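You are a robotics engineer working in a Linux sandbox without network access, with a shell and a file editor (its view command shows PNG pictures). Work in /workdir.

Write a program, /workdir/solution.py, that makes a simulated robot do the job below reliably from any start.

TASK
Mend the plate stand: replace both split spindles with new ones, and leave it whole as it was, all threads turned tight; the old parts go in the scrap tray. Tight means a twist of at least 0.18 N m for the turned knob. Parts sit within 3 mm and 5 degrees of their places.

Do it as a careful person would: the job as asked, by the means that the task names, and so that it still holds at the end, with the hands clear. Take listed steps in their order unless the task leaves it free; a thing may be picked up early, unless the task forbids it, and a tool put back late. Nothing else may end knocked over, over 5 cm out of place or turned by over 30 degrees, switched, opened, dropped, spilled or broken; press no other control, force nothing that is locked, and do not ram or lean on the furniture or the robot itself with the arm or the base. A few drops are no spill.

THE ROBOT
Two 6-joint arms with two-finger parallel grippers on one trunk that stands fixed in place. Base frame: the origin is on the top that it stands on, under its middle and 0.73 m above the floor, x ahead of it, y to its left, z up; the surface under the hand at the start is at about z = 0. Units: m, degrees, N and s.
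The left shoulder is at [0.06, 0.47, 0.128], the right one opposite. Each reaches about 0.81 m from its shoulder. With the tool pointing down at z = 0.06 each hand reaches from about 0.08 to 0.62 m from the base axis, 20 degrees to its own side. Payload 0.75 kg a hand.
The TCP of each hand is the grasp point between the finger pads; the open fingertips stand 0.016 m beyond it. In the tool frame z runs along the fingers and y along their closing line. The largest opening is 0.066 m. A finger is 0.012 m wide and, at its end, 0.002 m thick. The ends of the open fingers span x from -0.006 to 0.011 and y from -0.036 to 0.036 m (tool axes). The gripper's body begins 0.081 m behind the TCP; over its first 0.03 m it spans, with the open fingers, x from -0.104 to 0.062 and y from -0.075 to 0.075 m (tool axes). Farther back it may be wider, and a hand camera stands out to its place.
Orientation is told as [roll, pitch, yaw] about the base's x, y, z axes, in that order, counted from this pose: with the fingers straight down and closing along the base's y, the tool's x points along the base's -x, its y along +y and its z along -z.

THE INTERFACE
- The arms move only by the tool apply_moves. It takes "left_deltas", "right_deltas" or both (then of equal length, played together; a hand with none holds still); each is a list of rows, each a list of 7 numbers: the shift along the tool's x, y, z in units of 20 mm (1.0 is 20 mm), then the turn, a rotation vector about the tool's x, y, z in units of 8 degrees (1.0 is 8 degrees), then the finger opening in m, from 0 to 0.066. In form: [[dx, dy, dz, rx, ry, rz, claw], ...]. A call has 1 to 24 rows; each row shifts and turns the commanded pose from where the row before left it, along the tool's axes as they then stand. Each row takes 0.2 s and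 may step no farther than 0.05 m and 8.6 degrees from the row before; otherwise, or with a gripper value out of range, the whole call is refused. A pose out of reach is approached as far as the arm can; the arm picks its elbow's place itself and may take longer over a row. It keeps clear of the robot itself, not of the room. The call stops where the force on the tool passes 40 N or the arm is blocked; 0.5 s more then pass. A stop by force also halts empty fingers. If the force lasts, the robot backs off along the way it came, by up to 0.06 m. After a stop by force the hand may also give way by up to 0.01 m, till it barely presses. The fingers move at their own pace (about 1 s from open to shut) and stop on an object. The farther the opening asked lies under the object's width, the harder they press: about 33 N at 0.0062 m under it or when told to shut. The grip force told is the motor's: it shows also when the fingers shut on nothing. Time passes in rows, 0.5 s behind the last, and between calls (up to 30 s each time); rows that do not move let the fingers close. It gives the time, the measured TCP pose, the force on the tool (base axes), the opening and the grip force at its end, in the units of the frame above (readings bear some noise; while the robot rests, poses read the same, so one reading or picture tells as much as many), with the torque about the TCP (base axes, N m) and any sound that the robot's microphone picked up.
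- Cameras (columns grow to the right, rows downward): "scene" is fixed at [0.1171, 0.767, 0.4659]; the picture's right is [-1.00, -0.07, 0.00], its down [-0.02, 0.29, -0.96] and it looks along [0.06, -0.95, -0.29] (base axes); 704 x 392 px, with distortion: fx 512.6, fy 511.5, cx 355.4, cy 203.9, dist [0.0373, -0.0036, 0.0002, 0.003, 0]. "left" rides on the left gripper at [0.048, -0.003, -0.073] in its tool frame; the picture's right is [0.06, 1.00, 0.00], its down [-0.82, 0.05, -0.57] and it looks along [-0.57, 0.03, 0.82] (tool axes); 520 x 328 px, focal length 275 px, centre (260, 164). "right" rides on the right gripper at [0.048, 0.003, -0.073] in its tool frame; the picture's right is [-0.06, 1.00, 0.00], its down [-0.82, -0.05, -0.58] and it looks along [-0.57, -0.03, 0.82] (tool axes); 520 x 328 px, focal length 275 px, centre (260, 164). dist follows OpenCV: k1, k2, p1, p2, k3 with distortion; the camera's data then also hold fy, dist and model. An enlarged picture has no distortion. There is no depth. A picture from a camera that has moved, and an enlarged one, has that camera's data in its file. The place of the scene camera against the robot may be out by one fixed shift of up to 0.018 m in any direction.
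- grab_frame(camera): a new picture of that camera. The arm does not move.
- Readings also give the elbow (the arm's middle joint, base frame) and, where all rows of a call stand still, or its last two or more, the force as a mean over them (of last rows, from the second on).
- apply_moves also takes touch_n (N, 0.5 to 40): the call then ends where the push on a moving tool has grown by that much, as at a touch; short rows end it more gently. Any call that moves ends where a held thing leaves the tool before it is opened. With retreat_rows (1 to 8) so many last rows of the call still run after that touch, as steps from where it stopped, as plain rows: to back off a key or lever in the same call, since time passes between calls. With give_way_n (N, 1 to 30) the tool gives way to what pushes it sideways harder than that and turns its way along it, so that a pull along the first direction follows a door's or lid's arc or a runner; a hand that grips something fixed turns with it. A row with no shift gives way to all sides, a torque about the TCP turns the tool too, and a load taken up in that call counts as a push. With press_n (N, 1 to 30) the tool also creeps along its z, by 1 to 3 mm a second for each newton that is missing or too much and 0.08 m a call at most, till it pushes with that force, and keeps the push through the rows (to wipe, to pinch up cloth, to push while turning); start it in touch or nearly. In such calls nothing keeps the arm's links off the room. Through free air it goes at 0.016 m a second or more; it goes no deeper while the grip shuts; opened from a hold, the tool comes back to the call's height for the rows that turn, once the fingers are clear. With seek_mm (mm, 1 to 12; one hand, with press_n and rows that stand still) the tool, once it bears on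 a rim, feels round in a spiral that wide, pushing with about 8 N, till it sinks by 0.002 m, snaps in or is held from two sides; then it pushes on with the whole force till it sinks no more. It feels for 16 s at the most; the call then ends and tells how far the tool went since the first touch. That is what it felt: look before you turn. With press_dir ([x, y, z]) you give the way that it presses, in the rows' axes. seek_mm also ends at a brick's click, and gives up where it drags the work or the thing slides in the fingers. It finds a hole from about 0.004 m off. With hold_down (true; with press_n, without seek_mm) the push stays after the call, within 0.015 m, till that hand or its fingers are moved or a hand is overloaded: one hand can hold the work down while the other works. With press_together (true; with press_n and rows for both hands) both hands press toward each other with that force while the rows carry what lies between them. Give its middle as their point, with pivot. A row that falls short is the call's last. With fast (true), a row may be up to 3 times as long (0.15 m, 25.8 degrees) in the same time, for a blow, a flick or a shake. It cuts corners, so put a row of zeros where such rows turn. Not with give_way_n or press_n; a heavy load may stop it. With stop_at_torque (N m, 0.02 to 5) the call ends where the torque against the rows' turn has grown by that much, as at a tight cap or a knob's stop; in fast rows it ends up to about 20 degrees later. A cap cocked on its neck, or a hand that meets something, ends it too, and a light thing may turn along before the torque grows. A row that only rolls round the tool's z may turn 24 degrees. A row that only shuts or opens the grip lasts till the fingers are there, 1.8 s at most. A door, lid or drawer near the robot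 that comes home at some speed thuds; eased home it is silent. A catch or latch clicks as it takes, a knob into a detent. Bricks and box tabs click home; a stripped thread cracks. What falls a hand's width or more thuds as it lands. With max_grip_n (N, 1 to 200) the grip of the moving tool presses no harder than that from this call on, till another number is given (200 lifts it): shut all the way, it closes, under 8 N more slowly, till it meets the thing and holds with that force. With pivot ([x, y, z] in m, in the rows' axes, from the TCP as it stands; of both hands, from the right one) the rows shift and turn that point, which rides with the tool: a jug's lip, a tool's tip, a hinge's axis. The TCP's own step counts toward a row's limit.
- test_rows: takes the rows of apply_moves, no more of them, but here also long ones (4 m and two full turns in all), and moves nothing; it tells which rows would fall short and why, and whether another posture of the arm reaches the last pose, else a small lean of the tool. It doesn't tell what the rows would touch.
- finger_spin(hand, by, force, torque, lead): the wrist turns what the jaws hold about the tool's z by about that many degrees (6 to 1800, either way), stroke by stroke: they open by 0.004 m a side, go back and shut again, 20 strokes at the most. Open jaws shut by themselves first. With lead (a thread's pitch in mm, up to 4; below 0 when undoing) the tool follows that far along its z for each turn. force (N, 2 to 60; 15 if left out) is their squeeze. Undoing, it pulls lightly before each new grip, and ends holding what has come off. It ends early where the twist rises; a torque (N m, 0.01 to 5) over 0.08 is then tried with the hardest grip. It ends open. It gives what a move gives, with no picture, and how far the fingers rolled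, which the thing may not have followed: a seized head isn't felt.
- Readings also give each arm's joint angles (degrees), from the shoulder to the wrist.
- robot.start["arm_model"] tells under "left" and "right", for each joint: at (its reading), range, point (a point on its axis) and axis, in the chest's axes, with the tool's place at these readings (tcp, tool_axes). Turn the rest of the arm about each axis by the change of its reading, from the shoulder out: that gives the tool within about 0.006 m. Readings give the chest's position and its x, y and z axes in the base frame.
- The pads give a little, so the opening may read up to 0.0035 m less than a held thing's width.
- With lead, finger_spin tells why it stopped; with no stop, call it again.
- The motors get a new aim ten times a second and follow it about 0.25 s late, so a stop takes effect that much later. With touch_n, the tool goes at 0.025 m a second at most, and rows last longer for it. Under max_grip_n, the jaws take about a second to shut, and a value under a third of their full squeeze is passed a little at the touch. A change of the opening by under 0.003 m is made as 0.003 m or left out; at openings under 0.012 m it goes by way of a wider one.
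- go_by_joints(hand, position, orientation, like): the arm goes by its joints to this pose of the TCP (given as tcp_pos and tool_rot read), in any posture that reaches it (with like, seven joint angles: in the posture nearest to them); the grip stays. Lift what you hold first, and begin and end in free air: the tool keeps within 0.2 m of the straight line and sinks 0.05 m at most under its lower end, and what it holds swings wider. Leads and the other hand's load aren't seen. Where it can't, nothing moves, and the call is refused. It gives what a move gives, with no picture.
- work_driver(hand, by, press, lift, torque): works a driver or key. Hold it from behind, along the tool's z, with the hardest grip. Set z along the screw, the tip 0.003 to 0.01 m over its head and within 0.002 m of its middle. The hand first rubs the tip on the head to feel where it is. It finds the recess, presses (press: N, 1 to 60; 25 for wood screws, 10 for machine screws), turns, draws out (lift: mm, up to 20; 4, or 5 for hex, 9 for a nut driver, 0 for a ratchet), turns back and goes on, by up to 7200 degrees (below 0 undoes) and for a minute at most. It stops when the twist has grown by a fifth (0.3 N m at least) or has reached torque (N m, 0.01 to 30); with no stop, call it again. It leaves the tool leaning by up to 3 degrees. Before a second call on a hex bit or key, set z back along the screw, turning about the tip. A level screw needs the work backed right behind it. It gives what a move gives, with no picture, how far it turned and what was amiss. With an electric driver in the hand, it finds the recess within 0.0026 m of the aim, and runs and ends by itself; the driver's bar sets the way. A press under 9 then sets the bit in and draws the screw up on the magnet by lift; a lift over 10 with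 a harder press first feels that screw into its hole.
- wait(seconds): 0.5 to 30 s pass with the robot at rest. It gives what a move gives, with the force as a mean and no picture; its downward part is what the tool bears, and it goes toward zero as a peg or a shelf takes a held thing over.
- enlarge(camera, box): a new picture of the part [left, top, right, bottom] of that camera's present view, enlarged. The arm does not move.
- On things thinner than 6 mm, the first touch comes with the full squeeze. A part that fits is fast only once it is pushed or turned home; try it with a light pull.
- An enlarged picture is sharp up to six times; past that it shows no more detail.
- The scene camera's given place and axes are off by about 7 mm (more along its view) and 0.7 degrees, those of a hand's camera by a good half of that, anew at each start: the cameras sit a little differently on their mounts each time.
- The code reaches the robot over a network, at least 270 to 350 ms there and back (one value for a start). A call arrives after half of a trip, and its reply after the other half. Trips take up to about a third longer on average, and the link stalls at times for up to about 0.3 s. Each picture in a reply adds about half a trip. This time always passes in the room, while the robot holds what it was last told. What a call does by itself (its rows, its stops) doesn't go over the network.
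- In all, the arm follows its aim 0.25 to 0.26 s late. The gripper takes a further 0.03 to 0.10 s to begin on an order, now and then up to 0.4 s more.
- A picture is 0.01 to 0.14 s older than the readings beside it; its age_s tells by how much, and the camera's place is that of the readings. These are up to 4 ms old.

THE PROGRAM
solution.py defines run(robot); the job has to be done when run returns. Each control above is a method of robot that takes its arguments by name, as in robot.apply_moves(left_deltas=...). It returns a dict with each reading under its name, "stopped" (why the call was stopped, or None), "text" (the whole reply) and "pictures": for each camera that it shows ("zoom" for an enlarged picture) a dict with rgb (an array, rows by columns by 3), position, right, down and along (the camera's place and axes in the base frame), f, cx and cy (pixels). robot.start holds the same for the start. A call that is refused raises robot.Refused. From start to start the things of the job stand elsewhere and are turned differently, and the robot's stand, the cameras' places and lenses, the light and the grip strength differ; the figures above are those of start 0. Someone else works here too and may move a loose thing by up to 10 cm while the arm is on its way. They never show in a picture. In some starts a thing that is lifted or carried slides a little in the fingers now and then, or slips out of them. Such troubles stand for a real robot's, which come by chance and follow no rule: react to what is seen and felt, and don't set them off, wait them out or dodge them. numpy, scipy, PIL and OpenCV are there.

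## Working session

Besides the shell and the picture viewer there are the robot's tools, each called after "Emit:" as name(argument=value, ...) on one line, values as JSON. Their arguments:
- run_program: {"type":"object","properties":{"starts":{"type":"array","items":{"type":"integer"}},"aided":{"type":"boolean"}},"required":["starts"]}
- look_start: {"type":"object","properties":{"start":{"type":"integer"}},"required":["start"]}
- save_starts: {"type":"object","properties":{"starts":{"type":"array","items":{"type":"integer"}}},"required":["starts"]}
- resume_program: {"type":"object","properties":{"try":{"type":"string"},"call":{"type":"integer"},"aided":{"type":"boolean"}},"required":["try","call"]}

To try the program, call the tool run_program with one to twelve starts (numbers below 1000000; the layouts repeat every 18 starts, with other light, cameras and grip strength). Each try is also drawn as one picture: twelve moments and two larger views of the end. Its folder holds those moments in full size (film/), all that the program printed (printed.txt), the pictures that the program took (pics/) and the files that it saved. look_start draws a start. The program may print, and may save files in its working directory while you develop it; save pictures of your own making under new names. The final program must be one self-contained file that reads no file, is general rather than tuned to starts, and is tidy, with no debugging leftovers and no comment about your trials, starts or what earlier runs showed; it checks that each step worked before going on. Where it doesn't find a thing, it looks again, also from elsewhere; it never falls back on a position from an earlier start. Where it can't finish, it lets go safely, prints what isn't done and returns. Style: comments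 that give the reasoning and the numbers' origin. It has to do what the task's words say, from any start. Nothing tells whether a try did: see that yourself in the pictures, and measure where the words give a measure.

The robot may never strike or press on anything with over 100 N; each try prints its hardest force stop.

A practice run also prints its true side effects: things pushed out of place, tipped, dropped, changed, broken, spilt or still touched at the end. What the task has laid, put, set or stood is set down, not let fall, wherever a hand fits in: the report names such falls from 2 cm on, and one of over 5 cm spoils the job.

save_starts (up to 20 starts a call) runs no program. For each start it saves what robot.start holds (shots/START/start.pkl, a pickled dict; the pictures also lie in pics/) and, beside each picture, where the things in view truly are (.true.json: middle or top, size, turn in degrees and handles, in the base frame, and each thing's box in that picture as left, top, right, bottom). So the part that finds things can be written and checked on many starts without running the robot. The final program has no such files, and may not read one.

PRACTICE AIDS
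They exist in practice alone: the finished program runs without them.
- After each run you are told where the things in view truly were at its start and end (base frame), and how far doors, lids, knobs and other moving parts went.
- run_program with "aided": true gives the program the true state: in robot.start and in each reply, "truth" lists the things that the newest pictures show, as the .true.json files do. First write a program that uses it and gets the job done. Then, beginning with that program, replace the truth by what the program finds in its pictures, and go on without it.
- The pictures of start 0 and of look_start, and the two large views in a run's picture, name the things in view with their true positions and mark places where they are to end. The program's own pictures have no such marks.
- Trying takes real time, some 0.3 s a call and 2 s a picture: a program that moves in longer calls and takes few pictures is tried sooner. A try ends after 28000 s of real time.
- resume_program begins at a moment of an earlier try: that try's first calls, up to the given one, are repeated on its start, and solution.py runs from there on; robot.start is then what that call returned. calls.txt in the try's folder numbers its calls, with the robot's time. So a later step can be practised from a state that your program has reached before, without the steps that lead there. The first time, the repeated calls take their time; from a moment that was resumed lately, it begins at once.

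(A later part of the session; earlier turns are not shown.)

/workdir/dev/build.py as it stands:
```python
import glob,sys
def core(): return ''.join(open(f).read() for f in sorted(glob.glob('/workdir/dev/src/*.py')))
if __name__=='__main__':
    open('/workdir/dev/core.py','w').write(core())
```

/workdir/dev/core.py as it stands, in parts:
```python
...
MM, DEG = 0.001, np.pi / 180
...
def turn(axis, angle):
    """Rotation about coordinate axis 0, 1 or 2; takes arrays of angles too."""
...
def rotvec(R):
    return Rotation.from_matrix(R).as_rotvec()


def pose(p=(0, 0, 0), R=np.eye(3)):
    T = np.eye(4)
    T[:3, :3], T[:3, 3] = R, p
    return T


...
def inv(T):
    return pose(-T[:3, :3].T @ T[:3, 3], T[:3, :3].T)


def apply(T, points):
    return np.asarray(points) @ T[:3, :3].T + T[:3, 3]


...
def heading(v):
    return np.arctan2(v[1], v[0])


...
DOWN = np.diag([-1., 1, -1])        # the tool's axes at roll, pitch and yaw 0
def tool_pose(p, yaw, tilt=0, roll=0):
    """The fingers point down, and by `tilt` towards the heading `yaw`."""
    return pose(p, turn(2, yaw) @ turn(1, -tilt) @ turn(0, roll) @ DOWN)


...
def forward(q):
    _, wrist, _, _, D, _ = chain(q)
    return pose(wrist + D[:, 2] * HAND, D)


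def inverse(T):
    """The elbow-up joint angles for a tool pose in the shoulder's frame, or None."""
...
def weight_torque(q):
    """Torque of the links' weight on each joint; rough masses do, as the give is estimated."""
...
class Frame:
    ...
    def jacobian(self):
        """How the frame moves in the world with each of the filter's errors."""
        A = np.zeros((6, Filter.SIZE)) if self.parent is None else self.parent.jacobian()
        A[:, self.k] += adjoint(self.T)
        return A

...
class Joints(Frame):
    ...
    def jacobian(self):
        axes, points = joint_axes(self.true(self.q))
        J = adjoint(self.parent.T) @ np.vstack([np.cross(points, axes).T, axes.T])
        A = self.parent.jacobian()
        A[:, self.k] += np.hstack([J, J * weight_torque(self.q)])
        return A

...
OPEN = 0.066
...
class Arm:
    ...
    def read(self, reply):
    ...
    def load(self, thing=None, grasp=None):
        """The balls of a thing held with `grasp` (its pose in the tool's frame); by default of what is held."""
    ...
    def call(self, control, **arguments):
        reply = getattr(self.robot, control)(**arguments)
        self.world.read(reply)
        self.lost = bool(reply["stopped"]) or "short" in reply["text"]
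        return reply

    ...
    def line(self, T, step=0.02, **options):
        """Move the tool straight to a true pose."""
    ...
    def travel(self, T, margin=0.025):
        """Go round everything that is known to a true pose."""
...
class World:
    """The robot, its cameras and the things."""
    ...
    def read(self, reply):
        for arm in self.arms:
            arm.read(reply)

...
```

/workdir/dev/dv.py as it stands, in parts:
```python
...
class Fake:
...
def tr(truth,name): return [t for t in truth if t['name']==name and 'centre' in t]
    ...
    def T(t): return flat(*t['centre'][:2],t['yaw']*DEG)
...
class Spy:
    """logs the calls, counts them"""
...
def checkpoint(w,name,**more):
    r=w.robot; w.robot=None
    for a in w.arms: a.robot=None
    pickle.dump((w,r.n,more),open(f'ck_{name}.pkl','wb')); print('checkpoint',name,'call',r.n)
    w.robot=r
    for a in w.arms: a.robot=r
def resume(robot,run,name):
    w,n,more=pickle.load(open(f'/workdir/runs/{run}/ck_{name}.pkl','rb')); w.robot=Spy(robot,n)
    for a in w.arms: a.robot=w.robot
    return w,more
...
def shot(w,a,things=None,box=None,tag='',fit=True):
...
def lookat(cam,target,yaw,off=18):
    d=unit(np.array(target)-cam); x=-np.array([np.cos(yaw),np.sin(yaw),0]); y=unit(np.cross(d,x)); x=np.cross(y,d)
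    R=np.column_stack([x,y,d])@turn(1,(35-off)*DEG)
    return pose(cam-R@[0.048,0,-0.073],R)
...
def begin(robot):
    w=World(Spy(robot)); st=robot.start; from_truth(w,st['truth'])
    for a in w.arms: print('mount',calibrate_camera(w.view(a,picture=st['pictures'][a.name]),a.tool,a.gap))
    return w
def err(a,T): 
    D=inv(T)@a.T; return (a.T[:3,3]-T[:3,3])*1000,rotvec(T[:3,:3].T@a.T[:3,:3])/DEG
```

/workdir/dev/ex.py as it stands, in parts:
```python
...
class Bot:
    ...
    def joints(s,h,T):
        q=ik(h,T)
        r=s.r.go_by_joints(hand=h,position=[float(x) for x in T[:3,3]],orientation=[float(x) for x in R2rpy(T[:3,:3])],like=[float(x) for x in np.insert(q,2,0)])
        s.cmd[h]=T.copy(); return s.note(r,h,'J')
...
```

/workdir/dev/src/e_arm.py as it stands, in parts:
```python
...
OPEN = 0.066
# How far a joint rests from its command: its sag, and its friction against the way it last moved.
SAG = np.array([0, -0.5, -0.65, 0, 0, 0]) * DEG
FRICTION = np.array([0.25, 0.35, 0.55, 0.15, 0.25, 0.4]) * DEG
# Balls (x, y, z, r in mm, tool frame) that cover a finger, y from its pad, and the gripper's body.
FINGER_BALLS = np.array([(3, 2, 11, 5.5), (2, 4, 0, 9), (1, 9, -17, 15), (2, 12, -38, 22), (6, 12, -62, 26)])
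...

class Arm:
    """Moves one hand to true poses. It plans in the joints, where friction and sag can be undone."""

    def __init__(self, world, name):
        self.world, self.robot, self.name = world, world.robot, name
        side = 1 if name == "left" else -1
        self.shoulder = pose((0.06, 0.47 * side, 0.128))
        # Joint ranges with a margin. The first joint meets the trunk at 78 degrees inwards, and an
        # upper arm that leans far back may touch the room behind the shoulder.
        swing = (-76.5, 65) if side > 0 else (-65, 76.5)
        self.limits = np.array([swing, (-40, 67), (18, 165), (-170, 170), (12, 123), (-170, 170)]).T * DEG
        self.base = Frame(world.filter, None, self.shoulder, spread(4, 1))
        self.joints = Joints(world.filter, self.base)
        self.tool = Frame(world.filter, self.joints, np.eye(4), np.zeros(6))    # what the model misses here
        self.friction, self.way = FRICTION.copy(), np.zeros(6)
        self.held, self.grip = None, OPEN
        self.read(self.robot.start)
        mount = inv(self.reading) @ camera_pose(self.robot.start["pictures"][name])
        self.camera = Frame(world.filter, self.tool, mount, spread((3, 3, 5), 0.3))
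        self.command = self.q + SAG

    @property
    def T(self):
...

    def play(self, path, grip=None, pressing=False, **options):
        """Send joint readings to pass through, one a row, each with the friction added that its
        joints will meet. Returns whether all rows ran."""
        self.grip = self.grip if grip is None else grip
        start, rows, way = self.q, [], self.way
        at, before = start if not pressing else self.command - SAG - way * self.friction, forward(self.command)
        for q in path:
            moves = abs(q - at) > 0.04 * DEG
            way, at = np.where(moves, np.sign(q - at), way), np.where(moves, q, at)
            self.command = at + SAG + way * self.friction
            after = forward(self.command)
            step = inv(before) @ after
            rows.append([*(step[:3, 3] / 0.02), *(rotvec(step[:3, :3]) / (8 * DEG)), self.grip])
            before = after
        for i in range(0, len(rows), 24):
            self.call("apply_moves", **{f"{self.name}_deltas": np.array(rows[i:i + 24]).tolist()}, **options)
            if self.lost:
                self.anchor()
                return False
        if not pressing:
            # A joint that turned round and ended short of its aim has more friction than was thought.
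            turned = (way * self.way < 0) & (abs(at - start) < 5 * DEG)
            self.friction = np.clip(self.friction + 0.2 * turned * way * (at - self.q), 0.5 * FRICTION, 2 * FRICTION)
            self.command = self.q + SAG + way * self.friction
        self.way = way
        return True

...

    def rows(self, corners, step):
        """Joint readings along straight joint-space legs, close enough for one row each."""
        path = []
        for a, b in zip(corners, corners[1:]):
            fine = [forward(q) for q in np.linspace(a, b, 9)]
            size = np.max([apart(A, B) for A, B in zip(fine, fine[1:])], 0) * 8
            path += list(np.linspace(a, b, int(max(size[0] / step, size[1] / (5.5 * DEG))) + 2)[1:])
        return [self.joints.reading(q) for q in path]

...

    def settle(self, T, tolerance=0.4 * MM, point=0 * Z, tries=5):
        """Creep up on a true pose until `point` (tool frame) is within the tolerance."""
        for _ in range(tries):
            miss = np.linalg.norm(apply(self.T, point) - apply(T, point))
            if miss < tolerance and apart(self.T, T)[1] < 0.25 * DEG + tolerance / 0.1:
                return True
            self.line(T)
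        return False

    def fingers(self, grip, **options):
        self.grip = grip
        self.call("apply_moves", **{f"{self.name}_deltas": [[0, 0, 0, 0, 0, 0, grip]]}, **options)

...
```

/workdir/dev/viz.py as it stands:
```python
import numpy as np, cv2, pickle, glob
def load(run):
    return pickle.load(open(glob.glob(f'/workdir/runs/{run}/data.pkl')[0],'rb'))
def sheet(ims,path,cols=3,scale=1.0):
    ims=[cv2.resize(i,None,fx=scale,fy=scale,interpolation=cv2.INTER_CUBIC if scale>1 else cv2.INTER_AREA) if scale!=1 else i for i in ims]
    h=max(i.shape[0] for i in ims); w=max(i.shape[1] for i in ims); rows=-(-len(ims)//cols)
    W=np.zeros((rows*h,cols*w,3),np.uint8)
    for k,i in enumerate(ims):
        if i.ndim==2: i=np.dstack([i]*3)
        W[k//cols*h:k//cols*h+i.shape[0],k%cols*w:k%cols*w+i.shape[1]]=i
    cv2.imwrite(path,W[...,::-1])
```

View /tmp/a.png

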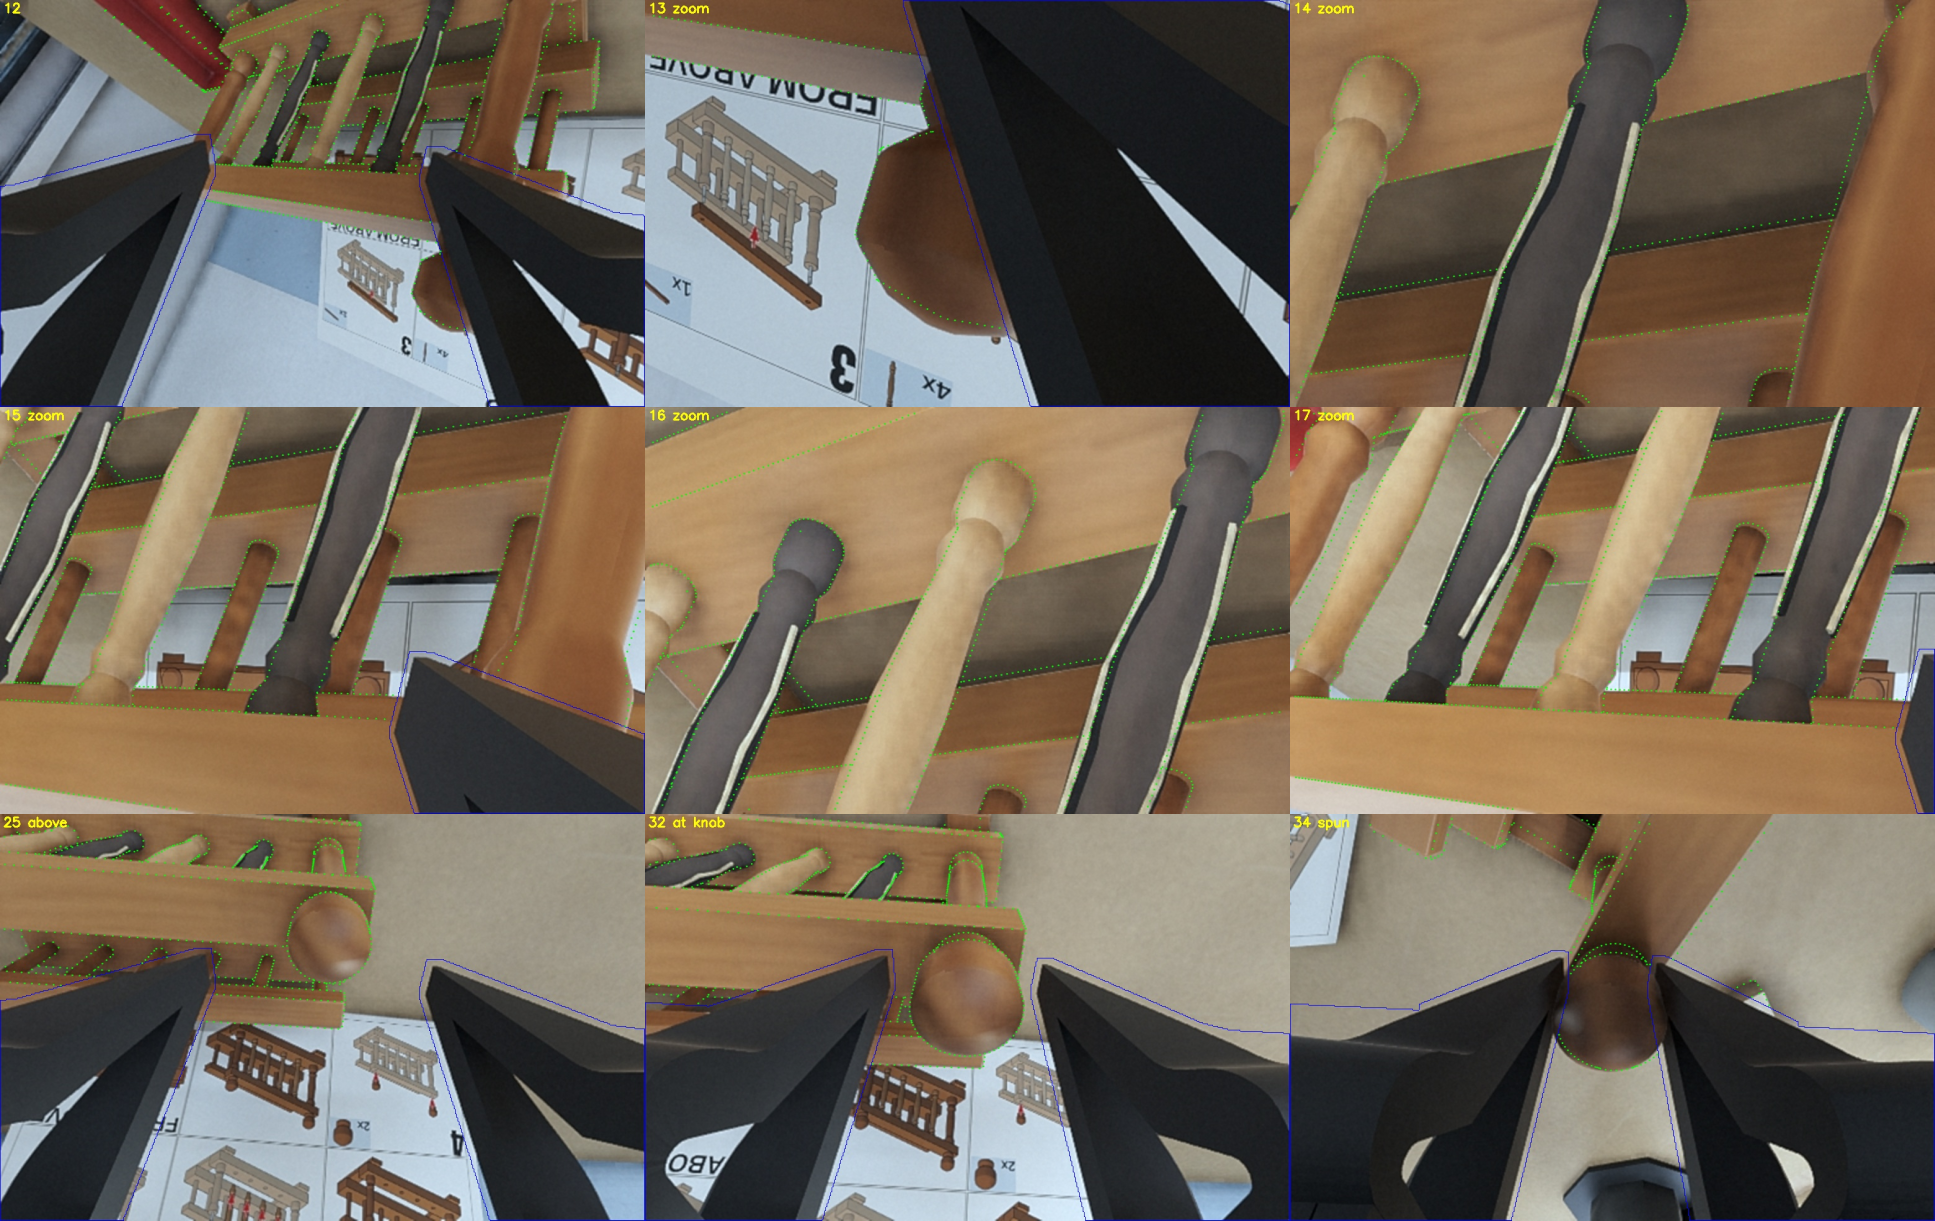

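```bash
cat > /workdir/solution.py <<'EOF'
import sys; sys.path.insert(0,'/workdir/dev')
from dv import *
def run(robot):
    w=World(Spy(robot)); L,R=w.arms; log=[]
    q0=np.array([-55,10,75,0,95,0])*DEG
    r=robot.go_by_joints(hand='left',position=(L.shoulder@forward(q0))[:3,3].tolist(),orientation=Rotation.from_matrix(forward(q0)[:3,:3]@DOWN).as_euler('xyz',degrees=True).tolist(),like=[55,10,0,75,0,95,0])
    w.read(r); cmd=q0.copy()
    def go(offs,tag):
        nonlocal cmd
        rows=[]
        for o in offs:
            s=inv(forward(cmd))@forward(q0+o*DEG); cmd=q0+o*DEG
            rows.append([*(s[:3,3]/.02),*(rotvec(s[:3,:3])/8/DEG),OPEN])
        r=L.call('apply_moves',left_deltas=np.array(rows).tolist()); log.append((tag,(cmd-q0)/DEG,(L.q-q0)/DEG,r['left_joint angles'],L.force,L.torque))
    for o in np.r_[np.arange(0,2.01,.2),np.arange(1.8,-1.01,-.2),np.arange(-.8,1.01,.2)]: go([o],'tri')
    for o in(2,2,3,5,8,8,7,6,4,1,1): go([o],'step')
    p=1
    for o in(2,3,5,8,7,6,4,1): go(np.linspace(p,o,5)[1:],'ramp'); p=o
    for o in(2,3,5,8,7,6,4,1): go(np.linspace(p,o,3)[1:].tolist()+[o,o],'hold'); p=o
    for o in(3,0,.5,2,1.5):
        go([o+a*(-1)**i for i,a in enumerate(np.linspace(1.2,0,13))],'dith')
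    pickle.dump(log,open('log.pkl','wb'))
EOF
```

```text
(no output)
```

Emit:
run_program(starts=[0,41], aided=true)

```text
start 0: the program crashed; ended at 46 s after 42 calls; force stops 0; side effects: none; picture: runs/010_start0/film.png
truly, at the start (base frame, m): plate stand middle [0.367, -0.047, 0.094], turned -90.0 degrees; top rail middle [0.322, -0.047, 0.166], turned -90.0 degrees; spindle middle [0.107, 0.15, 0.082], turned -118.0 degrees; spindle middle [0.322, -0.024, 0.096], turned -90.0 degrees; spindle middle [0.153, 0.126, 0.082], turned -18.0 degrees; spindle middle [0.322, -0.118, 0.096], turned -90.0 degrees; turned knob middle [0.322, 0.071, 0.193], turned -90.0 degrees; turned knob middle [0.322, -0.165, 0.193], turned -90.0 degrees; split spindle middle [0.322, 0.023, 0.096], turned -90.0 degrees; split spindle middle [0.322, -0.071, 0.096], turned -90.0 degrees; scrap tray top [0.26, -0.255, 0.004], turned -90.0 degrees; spindle block middle [0.13, 0.138, 0.011], turned -118.0 degrees; scrap tray middle [0.26, -0.255, 0.015], turned -90.0 degrees; plate stand leaflet middle [0.577, 0.017, 0.133], turned -93.0 degrees
truly, at the end (base frame, m): plate stand middle [0.367, -0.047, 0.094], turned -90.0 degrees; top rail middle [0.322, -0.047, 0.166], turned -90.0 degrees; spindle middle [0.107, 0.15, 0.082], turned -118.0 degrees; spindle middle [0.322, -0.024, 0.096], turned -90.0 degrees; spindle middle [0.153, 0.126, 0.082], turned -18.0 degrees; spindle middle [0.322, -0.118, 0.096], turned -90.0 degrees; turned knob middle [0.322, 0.071, 0.193], turned -90.0 degrees; turned knob middle [0.322, -0.165, 0.193], turned -90.0 degrees; split spindle middle [0.322, 0.023, 0.096], turned -90.0 degrees; split spindle middle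 [0.322, -0.071, 0.096], turned -90.0 degrees; scrap tray top [0.26, -0.255, 0.004], turned -90.0 degrees; spindle block middle [0.13, 0.138, 0.011], turned -118.0 degrees; plate stand leaflet middle [0.577, 0.017, 0.133], turned -93.0 degrees; scrap tray middle [0.26, -0.255, 0.015], turned -90.0 degrees
Traceback (most recent call last):
  File "solution.py", line 16, in run
    for o in(2,2,3,5,8,8,7,6,4,1,1): go([o],'step')
                                     ~~^^^^^^^^^^^^
  File "solution.py", line 14, in go
    r=L.call('apply_moves',left_deltas=np.array(rows).tolist()); log.append((tag,(cmd-q0)/DEG,(L.q-q0)/DEG,r['left_joint angles'],L.force,L.torque))
  File "/workdir/dev/core.py", line 697, in call
    reply = getattr(self.robot, control)(**arguments)
  File "/workdir/dev/dv.py", line 35, in g
    s.n+=1; r=f(**k)
              ~^^^^^
Refused: row 1 steps farther than a row can; nothing moved

start 41: the program crashed; ended at 45 s after 42 calls; force stops 0; side effects: none; picture: runs/010_start41/film.png
truly, at the start (base frame, m): plate stand middle [0.266, 0.159, 0.094], turned 113.0 degrees; top rail middle [0.308, 0.177, 0.166], turned 113.0 degrees; spindle middle [0.151, -0.084, 0.082], turned 66.0 degrees; spindle middle [0.317, 0.155, 0.096], turned 113.0 degrees; spindle middle [0.103, -0.063, 0.082], turned 166.0 degrees; spindle middle [0.28, 0.241, 0.096], turned 113.0 degrees; turned knob middle [0.355, 0.068, 0.193], turned 113.0 degrees; turned knob middle [0.261, 0.285, 0.193], turned 113.0 degrees; split spindle middle [0.336, 0.112, 0.096], turned 113.0 degrees; split spindle middle [0.298, 0.198, 0.096], turned 113.0 degrees; scrap tray top [0.053, 0.198, 0.004], turned 4.0 degrees; scrap tray middle [0.053, 0.198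, 0.015], turned 4.0 degrees
truly, at the end (base frame, m): plate stand middle [0.266, 0.159, 0.094], turned 113.0 degrees; top rail middle [0.308, 0.177, 0.166], turned 113.0 degrees; spindle middle [0.151, -0.084, 0.082], turned 66.0 degrees; spindle middle [0.317, 0.155, 0.096], turned 113.0 degrees; spindle middle [0.103, -0.063, 0.082], turned 166.0 degrees; spindle middle [0.28, 0.241, 0.096], turned 113.0 degrees; turned knob middle [0.355, 0.068, 0.193], turned 113.0 degrees; turned knob middle [0.261, 0.285, 0.193], turned 113.0 degrees; split spindle middle [0.336, 0.112, 0.096], turned 113.0 degrees; split spindle middle [0.298, 0.198, 0.096], turned 113.0 degrees; scrap tray top [0.053, 0.198, 0.004], turned 4.0 degrees; scrap tray middle [0.053, 0.198, 0.015], turned 4.0 degrees; spindle block middle [0.127, -0.074, 0.011], turned 66.0 degrees
Traceback (most recent call last):
  File "solution.py", line 16, in run
    for o in(2,2,3,5,8,8,7,6,4,1,1): go([o],'step')
                                     ~~^^^^^^^^^^^^
  File "solution.py", line 14, in go
    r=L.call('apply_moves',left_deltas=np.array(rows).tolist()); log.append((tag,(cmd-q0)/DEG,(L.q-q0)/DEG,r['left_joint angles'],L.force,L.torque))
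  File "/workdir/dev/core.py", line 697, in call
    reply = getattr(self.robot, control)(**arguments)
  File "/workdir/dev/dv.py", line 35, in g
    s.n+=1; r=f(**k)
              ~^^^^^
Refused: row 1 steps farther than a row can; nothing moved
```

```bash
cd /workdir; python3 - <<'EOF'
s=open('solution.py').read()
s=s.replace("(2,2,3,5,8,8,7,6,4,1,1)","(2,2,3,5,7,7,6,5,3,1,1)").replace("(2,3,5,8,7,6,4,1)","(2,3,5,7,6,5,3,1)").replace("for o in(3,0,.5,2,1.5)","for o in(1.5,1,.5,1.2,1.4)").replace("np.linspace(1.2,0,13)","np.linspace(1,0,11)")
s=s.replace("L.force,L.torque))\n","L.force,L.torque)); pickle.dump(log,open('log.pkl','wb'))\n")
open('solution.py','w').write(s)
EOF
```

```text
(no output)
```

Emit:
run_program(starts=[0], aided=true)

```text
start 0: the program ran to its end; ended at 96 s after 69 calls; force stops 0; side effects: none; picture: runs/011_start0/film.png
truly, at the start (base frame, m): plate stand middle [0.367, -0.047, 0.094], turned -90.0 degrees; top rail middle [0.322, -0.047, 0.166], turned -90.0 degrees; spindle middle [0.107, 0.15, 0.082], turned -118.0 degrees; spindle middle [0.322, -0.024, 0.096], turned -90.0 degrees; spindle middle [0.153, 0.126, 0.082], turned -18.0 degrees; spindle middle [0.322, -0.118, 0.096], turned -90.0 degrees; turned knob middle [0.322, 0.071, 0.193], turned -90.0 degrees; turned knob middle [0.322, -0.165, 0.193], turned -90.0 degrees; split spindle middle [0.322, 0.023, 0.096], turned -90.0 degrees; split spindle middle [0.322, -0.071, 0.096], turned -90.0 degrees; scrap tray top [0.26, -0.255, 0.004], turned -90.0 degrees; spindle block middle [0.13, 0.138, 0.011], turned -118.0 degrees; scrap tray middle [0.26, -0.255, 0.015], turned -90.0 degrees; plate stand leaflet middle [0.577, 0.017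, 0.133], turned -93.0 degrees
truly, at the end (base frame, m): plate stand middle [0.367, -0.047, 0.094], turned -90.0 degrees; top rail middle [0.322, -0.047, 0.166], turned -90.0 degrees; spindle middle [0.107, 0.15, 0.082], turned -118.0 degrees; spindle middle [0.322, -0.024, 0.096], turned -90.0 degrees; spindle middle [0.153, 0.126, 0.082], turned -18.0 degrees; spindle middle [0.322, -0.118, 0.096], turned -90.0 degrees; turned knob middle [0.322, 0.071, 0.193], turned -90.0 degrees; turned knob middle [0.322, -0.165, 0.193], turned -90.0 degrees; split spindle middle [0.322, 0.023, 0.096], turned -90.0 degrees; split spindle middle [0.322, -0.071, 0.096], turned -90.0 degrees; scrap tray top [0.26, -0.255, 0.004], turned -90.0 degrees; spindle block middle [0.13, 0.138, 0.011], turned -118.0 degrees; plate stand leaflet middle [0.577, 0.017, 0.133], turned -93.0 degrees; scrap tray middle [0.26, -0.255, 0.015], turned -90.0 degrees
```

```bash
cd /workdir; python3 - <<'EOF'
import pickle,numpy as np
np.set_printoptions(precision=2,suppress=True,linewidth=170)
for t,c,q,j,F,M in pickle.load(open('runs/011_start0/log.pkl','rb')): print(t,'%5.2f'%c[0],q,' lag',c-q,F)
EOF
```

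```text
tri  0.00 [-0.17  1.73 -0.1  -0.01  0.27 -0.27]  lag [ 0.17 -1.73  0.1   0.01 -0.27  0.27] [ 6.4 -9.1  4.4]
tri  0.20 [-0.2   1.62  0.41  0.29  0.06 -0.17]  lag [ 0.4  -1.42 -0.21 -0.09  0.14  0.37] [ 5.6 -9.9  3.3]
tri  0.40 [0.18 1.61 0.75 0.31 0.24 0.21]  lag [ 0.22 -1.21 -0.35  0.09  0.16  0.19] [ 5.  -8.4  4. ]
tri  0.60 [0.3  1.62 0.77 0.42 0.61 0.44]  lag [ 0.3  -1.02 -0.17  0.18 -0.01  0.16] [ 1.6 -2.6  1.2]
tri  0.80 [0.54 1.64 0.83 0.54 0.72 0.79]  lag [ 0.26 -0.84 -0.03  0.26  0.08  0.01] [ 2.4 -4.9  3.3]
tri  1.00 [0.61 1.71 1.18 0.87 0.9  1.  ]  lag [ 0.39 -0.71 -0.18  0.13  0.1  -0.  ] [ 2.2 -4.8  3.3]
tri  1.20 [0.77 1.65 1.31 1.17 1.12 0.99]  lag [ 0.43 -0.45 -0.11  0.03  0.08  0.21] [ 1.6 -2.7  3.5]
tri  1.40 [1.18 1.65 1.62 1.11 1.2  1.5 ]  lag [ 0.22 -0.25 -0.22  0.29  0.2  -0.1 ] [-0.9 -1.2  2.6]
tri  1.60 [1.41 1.96 1.84 1.33 1.67 1.46]  lag [ 0.19 -0.36 -0.24  0.27 -0.07  0.14] [-1.5  1.2  1.5]
tri  1.80 [1.44 2.09 1.92 1.74 1.55 1.53]  lag [ 0.36 -0.29 -0.12  0.06  0.25  0.27] [-0.4 -1.   2.7]
tri  2.00 [1.68 2.44 1.96 1.9  2.04 1.9 ]  lag [ 0.32 -0.44  0.04  0.1  -0.04  0.1 ] [-0.4 -0.8  2. ]
tri  1.80 [1.69 2.43 2.06 1.9  1.75 1.9 ]  lag [ 0.11 -0.63 -0.26 -0.1   0.05 -0.1 ] [ 2.2 -3.1  3. ]
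tri  1.60 [1.65 2.47 2.04 1.59 1.65 1.82]  lag [-0.05 -0.87 -0.44  0.01 -0.05 -0.22] [ 1.4 -1.2  2.2]
tri  1.40 [1.67 2.45 2.05 1.48 1.56 1.73]  lag [-0.27 -1.05 -0.65 -0.08 -0.16 -0.33] [-1.2  3.6 -3.1]
tri  1.20 [1.51 2.46 1.91 1.25 1.5  1.55]  lag [-0.31 -1.26 -0.71 -0.05 -0.3  -0.35] [-2.8  3.2 -4.6]
tri  1.00 [1.22 2.48 1.87 1.2  0.92 1.14]  lag [-0.22 -1.48 -0.87 -0.2   0.08 -0.14] [ 3.1 -1.6 -1.4]
tri  0.80 [1.11 2.4  1.61 0.78 0.98 0.98]  lag [-0.31 -1.6  -0.81  0.02 -0.18 -0.18] [-0.6  1.5 -4.7]
tri  0.60 [0.83 2.35 1.35 0.75 0.89 0.61]  lag [-0.23 -1.75 -0.75 -0.15 -0.29 -0.01] [ 0.3  0.6 -4.9]
tri  0.40 [0.77 1.97 1.34 0.53 0.39 0.42]  lag [-0.37 -1.57 -0.94 -0.13  0.01 -0.02] [ 1.5  0.2 -2.9]
tri  0.20 [0.33 1.92 1.13 0.52 0.44 0.38]  lag [-0.13 -1.72 -0.93 -0.32 -0.24 -0.18] [ 0.8 -0.3 -3.6]
tri  0.00 [0.28 1.62 0.98 0.31 0.2  0.21]  lag [-0.28 -1.62 -0.98 -0.31 -0.2  -0.21] [ 0.5  0.4 -4.4]
tri -0.20 [ 0.16  1.56  0.49 -0.31  0.15 -0.17]  lag [-0.36 -1.76 -0.69  0.11 -0.35 -0.03] [ 0.3  1.1 -4.3]
tri -0.40 [-0.04  1.31  0.36 -0.51 -0.27 -0.38]  lag [-0.36 -1.71 -0.76  0.11 -0.13 -0.02] [ 2.7 -0.9 -3.2]
tri -0.60 [-0.36  1.12  0.22 -0.51 -0.34 -0.3 ]  lag [-0.24 -1.72 -0.82 -0.09 -0.26 -0.3 ] [ 1.1  0.5 -4.3]
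tri -0.80 [-0.6   0.72  0.19 -0.6  -0.92 -0.64]  lag [-0.2  -1.52 -0.99 -0.2   0.12 -0.16] [ 2.2 -1.8 -1.7]
tri -1.00 [-0.64  0.71 -0.12 -0.9  -0.7  -0.81]  lag [-0.36 -1.71 -0.88 -0.1  -0.3  -0.19] [ 0.9  0.8 -4.6]
tri -0.80 [-0.63  0.66 -0.18 -1.   -0.69 -0.8 ]  lag [-0.17 -1.46 -0.62  0.2  -0.11  0.  ] [ 0.8 -0.6 -2.7]
tri -0.60 [-0.68  0.6  -0.14 -0.9  -0.57 -0.85]  lag [ 0.08 -1.2  -0.46  0.3  -0.03  0.25] [ 2.3 -5.   1.4]
tri -0.40 [-0.61  0.63 -0.2  -0.7  -0.44 -0.66]  lag [ 0.21 -1.03 -0.2   0.3   0.04  0.26] [ 3.6 -5.6  3.3]
tri -0.20 [-0.52  0.6  -0.05 -0.3  -0.36 -0.45]  lag [ 0.32 -0.8  -0.15  0.1   0.16  0.25] [ 0.8 -2.7  1.8]
tri  0.00 [-0.29  0.61  0.07 -0.2  -0.18 -0.11]  lag [ 0.29 -0.61 -0.07  0.2   0.18  0.11] [ 1.8 -3.9  3.4]
tri  0.20 [-0.16  0.61  0.43  0.2  -0.04  0.06]  lag [ 0.36 -0.41 -0.23 -0.    0.24  0.14] [ 0.6 -3.2  2.7]
tri  0.40 [0.16 0.82 0.54 0.21 0.23 0.38]  lag [ 0.24 -0.42 -0.14  0.19  0.17  0.02] [ 0.6 -2.4  3.2]
tri  0.60 [0.26 0.91 0.76 0.51 0.33 0.41]  lag [ 0.34 -0.31 -0.16  0.09  0.27  0.19] [-0.7 -0.3  2.6]
tri  0.80 [0.68 1.25 0.66 0.53 0.78 0.73]  lag [ 0.12 -0.45  0.14  0.27  0.02  0.07] [-0.2 -1.4  2.6]
tri  1.00 [0.72 1.53 1.05 0.86 1.11 0.91]  lag [ 0.28 -0.53 -0.05  0.14 -0.11  0.09] [-1.2  0.5  1. ]
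step  2.00 [1.82 2.59 1.77 1.76 2.   1.53]  lag [ 0.18 -0.59  0.23  0.24 -0.    0.47] [ 0.4 -1.8  2.1]
step  2.00 [1.83 2.62 1.83 1.76 2.01 1.53]  lag [ 0.17 -0.62  0.17  0.24 -0.01  0.47] [-0.9 -0.9  3.1]
step  3.00 [2.74 3.3  3.15 2.8  2.73 2.69]  lag [ 0.26 -0.3  -0.15  0.2   0.27  0.31] [-0.9 -1.9  3.3]
step  5.00 [4.71 5.06 5.45 4.82 4.47 4.68]  lag [ 0.29 -0.06 -0.45  0.18  0.53  0.32] [ 1.  -0.8  2.8]
step  7.00 [6.9  7.27 7.04 6.72 6.69 6.7 ]  lag [ 0.1  -0.27 -0.04  0.28  0.31  0.3 ] [ 0.8 -1.6  2.8]
step  7.00 [6.93 7.32 7.17 6.66 6.82 6.72]  lag [ 0.07 -0.32 -0.17  0.34  0.18  0.28] [ 1.1 -2.   2.2]
step  6.00 [6.33 7.29 7.11 6.   5.99 6.43]  lag [-0.33 -1.29 -1.11  0.    0.01 -0.43] [-2.1  2.8 -3.3]
step  5.00 [5.27 6.81 5.83 5.   5.2  5.25]  lag [-0.27 -1.81 -0.83  0.   -0.2  -0.25] [ 0.9 -0.2 -3.4]
step  3.00 [3.11 4.86 3.73 3.02 3.37 3.19]  lag [-0.11 -1.86 -0.73 -0.02 -0.37 -0.19] [ 1.5 -1.1 -4.3]
step  1.00 [1.3  2.68 1.98 0.96 1.31 1.6 ]  lag [-0.3  -1.68 -0.98  0.04 -0.31 -0.6 ] [ 0.1  0.6 -4.2]
step  1.00 [1.31 2.68 1.88 0.86 1.32 1.6 ]  lag [-0.31 -1.68 -0.88  0.14 -0.32 -0.6 ] [ 0.6  0.6 -4. ]
ramp  2.00 [1.73 2.62 2.32 1.81 1.61 1.92]  lag [ 0.27 -0.62 -0.32  0.19  0.39  0.08] [ 2.5 -5.   3. ]
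ramp  3.00 [2.64 3.29 3.27 2.93 2.52 2.89]  lag [ 0.36 -0.29 -0.27  0.07  0.48  0.11] [-0.8 -1.6  2.6]
ramp  5.00 [4.68 5.36 4.98 4.83 4.84 4.68]  lag [ 0.32 -0.36  0.02  0.17  0.16  0.32] [-0.2 -1.7  2.9]
ramp  7.00 [6.73 7.47 6.88 6.85 6.84 6.77]  lag [ 0.27 -0.47  0.12  0.15  0.16  0.23] [ 0.4 -0.5  2.9]
ramp  6.00 [6.35 7.5  6.85 6.05 6.14 6.29]  lag [-0.35 -1.5  -0.85 -0.05 -0.14 -0.29] [-0.8  3.5 -3.7]
ramp  5.00 [5.33 6.77 5.87 5.04 5.09 5.4 ]  lag [-0.33 -1.77 -0.87 -0.04 -0.09 -0.4 ] [-0.1  0.3 -4. ]
ramp  3.00 [3.24 4.67 3.93 3.24 3.14 3.34]  lag [-0.24 -1.67 -0.93 -0.24 -0.14 -0.34] [ 0.7  0.5 -4. ]
ramp  1.00 [1.27 2.53 2.04 1.13 1.01 1.38]  lag [-0.27 -1.53 -1.04 -0.13 -0.01 -0.38] [ 1.4 -1.1 -2.8]
hold  2.00 [1.65 2.49 2.05 1.88 1.61 1.76]  lag [ 0.35 -0.49 -0.05  0.12  0.39  0.24] [ 0.6 -3.5  2.3]
hold  3.00 [2.73 3.44 2.86 2.79 2.99 2.59]  lag [ 0.27 -0.44  0.14  0.21  0.01  0.41] [ 0.6 -2.2  2.4]
hold  5.00 [4.65 5.45 4.72 4.98 5.08 4.89]  lag [ 0.35 -0.45  0.28  0.02 -0.08  0.11] [-0.3 -1.2  2.7]
hold  7.00 [6.74 7.43 6.83 6.77 7.04 6.78]  lag [ 0.26 -0.43  0.17  0.23 -0.04  0.22] [ 0.1 -1.7  2.8]
hold  6.00 [6.26 7.4  6.87 6.02 5.92 6.28]  lag [-0.26 -1.4  -0.87 -0.02  0.08 -0.28] [-0.8  1.8 -2.5]
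hold  5.00 [5.28 6.71 5.76 5.01 5.08 5.07]  lag [-0.28 -1.71 -0.76 -0.01 -0.08 -0.07] [ 1.1  0.8 -3.9]
hold  3.00 [3.16 4.58 4.05 3.09 2.93 3.14]  lag [-0.16 -1.58 -1.05 -0.09  0.07 -0.14] [ 0.1  0.  -3.9]
hold  1.00 [1.22 2.86 1.64 1.01 1.38 1.13]  lag [-0.22 -1.86 -0.64 -0.01 -0.38 -0.13] [-0.2  0.4 -4. ]
dith  1.50 [1.49 2.6  1.95 1.44 1.42 1.44]  lag [ 0.01 -1.1  -0.45  0.06  0.08  0.06] [-1.6  1.8 -2.6]
dith  1.00 [1.04 2.47 1.39 0.77 1.22 0.82]  lag [-0.04 -1.47 -0.39  0.23 -0.22  0.18] [ 0.  -0.9 -1.1]
dith  0.50 [0.59 1.86 1.   0.44 0.63 0.63]  lag [-0.09 -1.36 -0.5   0.06 -0.13 -0.13] [ 0.8 -2.5 -2. ]
dith  1.20 [1.31 2.08 1.4  1.2  1.39 1.24]  lag [-0.11 -0.88 -0.2  -0.   -0.19 -0.04] [-0.5  0.9 -1.9]
dith  1.40 [1.51 2.23 1.83 1.23 1.52 1.34]  lag [-0.11 -0.83 -0.43  0.17 -0.12  0.06] [-0.5 -0.4  0.4]
```

```bash
cd /workdir/dev/src
python3 - <<'EOF'
s=open('e_arm.py').read()
a=s.index("# How far a joint rests"); b=s.index("# Balls (x, y, z")
s=s[:a]+s[b:]
s=s.replace('''class Arm:
''','''class Lag:
    """How far each joint rests from its command: an offset, a sag with the links' weight, and friction
    against the way it last moved. Learnt as the arm moves, from values seen on small test steps."""
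    SCATTER = np.array([0.09, 0.11, 0.13, 0.1, 0.15, 0.14]) * DEG      # the joints stick and slip by this much

    def __init__(self):
        self.mean = np.array([(0, 0, 0.28), (0, -0.14, 0.5), (0, -0.17, 0.48), (0, 0, 0.15), (0, 0, 0.2), (0, 0, 0.3)]) * DEG
        self.P = np.tile(np.diag([0.5, 0.1, 0.12])**2, (6, 1, 1)) * DEG**2

    @staticmethod
    def terms(q, way):
        return np.column_stack([np.ones(6), weight_torque(q), way])

    def __call__(self, q, way):
        return (self.terms(q, way) * self.mean).sum(1)

    def learn(self, q, way, lag, travel):
        """Returns the offsets found: by so much the command is not where it was believed to be."""
        self.P[:, 0, 0] += (0.01 * travel)**2 + (0.02 * DEG)**2
        h = self.terms(q, way)
        Ph = np.einsum("jab,jb->ja", self.P, h)
        gain = Ph / ((h * Ph).sum(1) + self.SCATTER**2)[:, None] * abs(way)[:, None]
        self.mean += gain * (lag - self(q, way))[:, None]
        self.P -= gain[:, :, None] * Ph[:, None, :]
        offsets, self.mean[:, 0] = self.mean[:, 0].copy(), 0
        return offsets

    def forget_offsets(self):
        self.P[:, 0, 0] += (0.5 * DEG)**2


class Arm:
''')
s=s.replace("        self.friction, self.way = FRICTION.copy(), np.zeros(6)\n","        self.lag = Lag()\n")
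s=s.replace("        self.command = self.q + SAG\n\n    @property","        self.anchor()\n\n    @property")
a=s.index("    def play("); b=s.index("    def rows(")
s=s[:a]+'''    def play(self, path, grip=None, touching=False, **options):
        """Send joint readings to pass through, one a row, each with the lag added that it will meet.
        While `touching` something, the joints' lag tells of the push and is not learnt from.
        Returns whether all rows ran."""
        self.grip = self.grip if grip is None else grip
        start, rows, way = self.q, [], np.zeros(6)
        for q in path:
            moves = abs(q - self.aim) > 0.03 * DEG
            way, self.aim = np.where(moves, np.sign(q - self.aim), way), np.where(moves, q, self.aim)
            before = forward(self.command)
            self.command = np.where(way != 0, self.aim + self.lag(self.aim, way), self.command)
            step = inv(before) @ forward(self.command)
            rows.append([*(step[:3, 3] / 0.02), *(rotvec(step[:3, :3]) / (8 * DEG)), self.grip])
        for i in range(0, len(rows), 24):
            self.call("apply_moves", **{f"{self.name}_deltas": np.array(rows[i:i + 24]).tolist()}, **options)
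            if self.lost:
                self.anchor()
                return False
        if not touching:
            self.command = self.command - self.lag.learn(self.q, way, self.command - self.q, np.linalg.norm(self.q - start))
            self.aim = self.q
        return True

    def anchor(self):
        """After a stop or a control that moves by itself, the command is only known from the readings."""
        self.aim, self.command = self.q, self.q + self.lag(self.q, np.zeros(6))
        self.lag.forget_offsets()

'''+s[b:]
a=s.index("    def settle("); b=s.index("    def fingers(")
s=s[:a]+'''    def settle(self, T, tolerance=0.6 * MM, points=((0, 0, 0),), tries=8):
        """Creep up on a true pose until the `points` (tool frame) are within the tolerance; height counts
        half. Each joint that moves scatters anew, so only those are moved that are worth it."""
        for attempt in range(tries + 1):
            A, at = self.joints.jacobian()[:, self.joints.k][:, :6], apply(self.T, points)
            weight = np.array([1, 1, 0.5]) / np.sqrt(len(at))
            J = np.vstack([(A[:3] + np.cross(A[3:].T, p).T) * weight[:, None] for p in at] + [0.04 * A[3:]])
            miss = np.r_[((apply(T, points) - at) * weight).ravel(), 0.04 * rotvec(T[:3, :3] @ self.T[:3, :3].T)]
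            if np.linalg.norm(miss) < tolerance or attempt == tries:
                return np.linalg.norm(miss)
            options = []
            for used in map(np.array, itertools.islice(itertools.product((False, True), repeat=6), 1, None)):
                step = np.zeros(6)
                step[used] = np.linalg.lstsq(J[:, used], miss, rcond=None)[0]
                options.append((((miss - J @ step)**2).sum() + 0.5 * ((J * Lag.SCATTER * used)**2).sum(), step))
            self.play([self.q + min(options, key=lambda o: o[0])[1]])

'''+s[b:]
open('e_arm.py','w').write(s)
EOF
cd ..; python3 build.py; python3 -c "
from dv import *
print(weight_torque(np.array([-55,10,75,0,95,0])*DEG),weight_torque(np.array([-55,-20,100,0,95,0])*DEG),weight_torque(np.array([-55,40,40,0,95,0])*DEG))"
```

```text
[ 0.    5.72  3.65  0.    0.13 -0.  ] [ 0.    2.8   3.66 -0.    0.19 -0.  ] [0.   8.11 3.66 0.   0.19 0.  ]
```

```bash
cat > /workdir/solution.py <<'EOF'
import sys; sys.path.insert(0,'/workdir/dev')
from dv import *
def run(robot):
    w=begin(robot); L,R=w.arms
    shot(w,None)
    for a in w.arms: shot(w,a)
    S=w.stand.T; mid=apply(S,[0,-.045,.1])
    R.travel(tool_pose((.22,-.40,.28),0),margin=.04)
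    for cam,yaw in(((-.1,-.12,.36),-20),((-.2,-.05,.33),-70)):
        T=lookat(apply(S,cam),mid,yaw*DEG)
        L.travel(T); print('err',*err(L,T)); shot(w,L)
    k=w.knobs[0]; yaw=heading(k.p-L.shoulder[:3,3]); G=lambda dz:tool_pose(apply(k.T,[0,0,.027+dz]),yaw)
    L.travel(G(.06)); shot(w,L,tag='above')
    for i in range(5): print('settle',L.settle(G(.035),tries=1)*1000,*err(L,G(.035)))
    shot(w,L,tag='above'); L.fingers(.045)
    L.line(G(0),step=.008); print(*err(L,G(0)))
    shot(w,L,tag='at knob')
    for i in range(5): print('settle',L.settle(G(0),tries=1)*1000,*err(L,G(0)))
    print(L.lag.mean.T/DEG,L.q/DEG)
    checkpoint(w,'b')
    w.robot.loud=True
    for i in range(2):
        r=L.call('finger_spin',hand='left',by=-720,lead=-1.0,force=20); print(*err(L,G(0)),L.q/DEG)
        shot(w,L,tag='spun',fit=False); shot(w,None,fit=False); print(tr(w.robot.truth,'turned knob')[0])
    checkpoint(w,'c')
EOF
```

```text
(no output)
```

Emit:
run_program(starts=[0], aided=true)

```text
start 0: the program ran to its end; ended at 74 s after 30 calls; force stops 0; side effects: none; picture: runs/012_start0/film.png
truly, at the start (base frame, m): plate stand middle [0.367, -0.047, 0.094], turned -90.0 degrees; top rail middle [0.322, -0.047, 0.166], turned -90.0 degrees; spindle middle [0.107, 0.15, 0.082], turned -118.0 degrees; spindle middle [0.322, -0.024, 0.096], turned -90.0 degrees; spindle middle [0.153, 0.126, 0.082], turned -18.0 degrees; spindle middle [0.322, -0.118, 0.096], turned -90.0 degrees; turned knob middle [0.322, 0.071, 0.193], turned -90.0 degrees; turned knob middle [0.322, -0.165, 0.193], turned -90.0 degrees; split spindle middle [0.322, 0.023, 0.096], turned -90.0 degrees; split spindle middle [0.322, -0.071, 0.096], turned -90.0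 degrees; scrap tray top [0.26, -0.255, 0.004], turned -90.0 degrees; spindle block middle [0.13, 0.138, 0.011], turned -118.0 degrees; scrap tray middle [0.26, -0.255, 0.015], turned -90.0 degrees; plate stand leaflet middle [0.577, 0.017, 0.133], turned -93.0 degrees
truly, at the end (base frame, m): plate stand middle [0.367, -0.047, 0.094], turned -90.0 degrees; top rail middle [0.322, -0.047, 0.166], turned -90.0 degrees; spindle middle [0.107, 0.15, 0.082], turned -118.0 degrees; spindle middle [0.322, -0.024, 0.096], turned -90.0 degrees; spindle middle [0.153, 0.126, 0.082], turned -18.0 degrees; spindle middle [0.322, -0.118, 0.096], turned -90.0 degrees; turned knob middle [0.322, 0.071, 0.193], turned -81.0 degrees; turned knob middle [0.322, -0.165, 0.193], turned -90.0 degrees; split spindle middle [0.322, 0.023, 0.096], turned -90.0 degrees; split spindle middle [0.322, -0.071, 0.096], turned -90.0 degrees; scrap tray top [0.26, -0.255, 0.004], turned -90.0 degrees; plate stand leaflet middle [0.577, 0.017, 0.133], turned -93.0 degrees; scrap tray middle [0.26, -0.255, 0.015], turned -90.0 degrees; spindle block middle [0.13, 0.138, 0.011], turned -118.0 degrees
 0.01 -0.29]
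#6 pic  left shift [-2.03  3.56  1.19] sur 3.0 plate s:434/0.82 spindle:29/0.70 scrap t:101/0.80
err [ 3.13  0.33 -3.23] [-0.12  0.22 -0.02]
#8 pic  left shift [ 1.42 -6.12 -1.38] sur 3.2 plate s:356/0.79 scrap t:135/0.79
#10 pic above left shift [ 1.55 -0.53  0.44] sur 2.2 plate s:497/0.81
settle 1.802524508479988 [-0.83  0.48 -2.9 ] [-0.57  0.3   0.27]
settle 2.79825477026065 [-0.76  1.46  4.4 ] [-0.77 -0.11 -0.05]
settle 0.9033654508847472 [-0.16 -0.27 -1.32] [-0.68 -0.32 -0.09]
settle 1.3601225130688959 [-0.85  0.84 -0.85] [-0.67 -0.12 -0.1 ]
settle 0.6092433109699268 [-0.26 -0.09 -0.22] [-0.68 -0.33 -0.09]
#16 pic above left shift [-0.69  0.85  0.26] sur 2.1 plate s:554/0.80
[-0.2  -0.47  0.32] [0.21 0.07 0.06]
#19 pic at knob left shift [-0.07 -0.4   0.07] sur 2.2 plate s:479/0.80
settle 0.9225757101958619 [ 0.37  0.72 -0.78] [-0.26 -0.12  0.01]
settle 0.9400499413723584 [-0.34  0.09  1.71] [-0.06 -0.23 -0.01]
settle 1.1607266957587339 [ 0.65 -0.9  -0.57] [-0.06 -0.23 -0.  ]
settle 0.6887644808309175 [-0.04  0.42 -0.99] [-0.13  0.29  0.08]
settle 1.0873613900709451 [ 0.76 -0.09 -1.47] [-0.13  0.29  0.08]
[[ 0.    0.    0.    0.    0.    0.  ]
 [ 0.   -0.15 -0.15 -0.   -0.   -0.  ]
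 [ 0.24  0.73  0.47  0.12  0.09  0.25]] [-55.02  25.1   59.6   -2.82  97.27  -2.98]
checkpoint b call 24
   #25 67.1 finger_spin left {'by': -720, 'lead': -1.0, 'force': 20} [0.3235, 0.0781, 0.2434] [1.3, 3.4, 10.6] F [-4.8, 7.2, -6.2] [-0.12, -0.02, -0.07] gap 0.0646 0.0 the force on the tool changed by as much as was asked; the commanded pose is now the measured one ['stopped: the force on the tool changed by as much as was asked; the commanded pose is now the measured one', 'fingers rolled: -8.0', 'strokes: 1']
[ 0.64  0.84 39.95] [ -0.76   0.81 -63.24] [-55.    27.29  48.12  -2.68 107.17 -66.3 ]
{'name': 'turned knob', 'centre': [0.322, 0.071, 0.193], 'size': [0.029, 0.029, 0.034], 'yaw': -81.0, 'tilt': 0, 'foot_top_z': [0.176, 0.21]}
   #28 72.9 finger_spin left {'by': -720, 'lead': -1.0, 'force': 20} [0.3232, 0.077, 0.2443] [0.9, 3.5, 10.6] F [1.5, -1.4, -0.1] [0.1, 0.0, 0.01] gap 0.0 12.1 the jaws are shut, and hold nothing ['fingers rolled: 0.0', 'strokes: 0', 'stopped: the jaws are shut, and hold nothing']
[ 0.33 -0.28 40.83] [ -0.36   0.65 -63.26] [-55.    27.24  48.02  -2.94 106.99 -66.38]
{'name': 'turned knob', 'centre': [0.322, 0.071, 0.193], 'size': [0.029, 0.029, 0.034], 'yaw': -81.0, 'tilt': 0, 'foot_top_z': [0.176, 0.21]}
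checkpoint c call 30
```

```bash
cat > /workdir/solution.py <<'EOF'
import sys; sys.path.insert(0,'/workdir/dev')
from dv import *
def roll(a,deg,step=20,rise=0,**k):
    n=int(np.ceil(abs(deg)/step)); rows=[[0,0,-rise/.02/n,0,0,deg/n/8,a.grip]]*n
    a.call('apply_moves',**{a.name+'_deltas':rows},**k); a.command=inverse(forward(a.command)@pose((0,0,-rise),turn(2,deg*DEG))); a.aim=a.q
    if a.lost: a.anchor()
def run(robot):
    w,_=resume(robot,'012_start0','b'); L,R=w.arms; k=w.knobs[0]
    w.robot.loud=True
    roll(L,130)
    for i in range(6):
        L.fingers(.02); roll(L,-20,step=5); roll(L,-240); print('lag',(L.command-L.q)/DEG,'tcp',(L.T[:3,3]-k.p)*1000)
        shot(w,L,tag='spun',fit=False); print(tr(w.robot.truth,'turned knob')[0],tr(w.robot.truth,'plate stand')[0]['centre'])
        L.fingers(.04); roll(L,260)
    checkpoint(w,'c')
EOF
```

```text
(no output)
```

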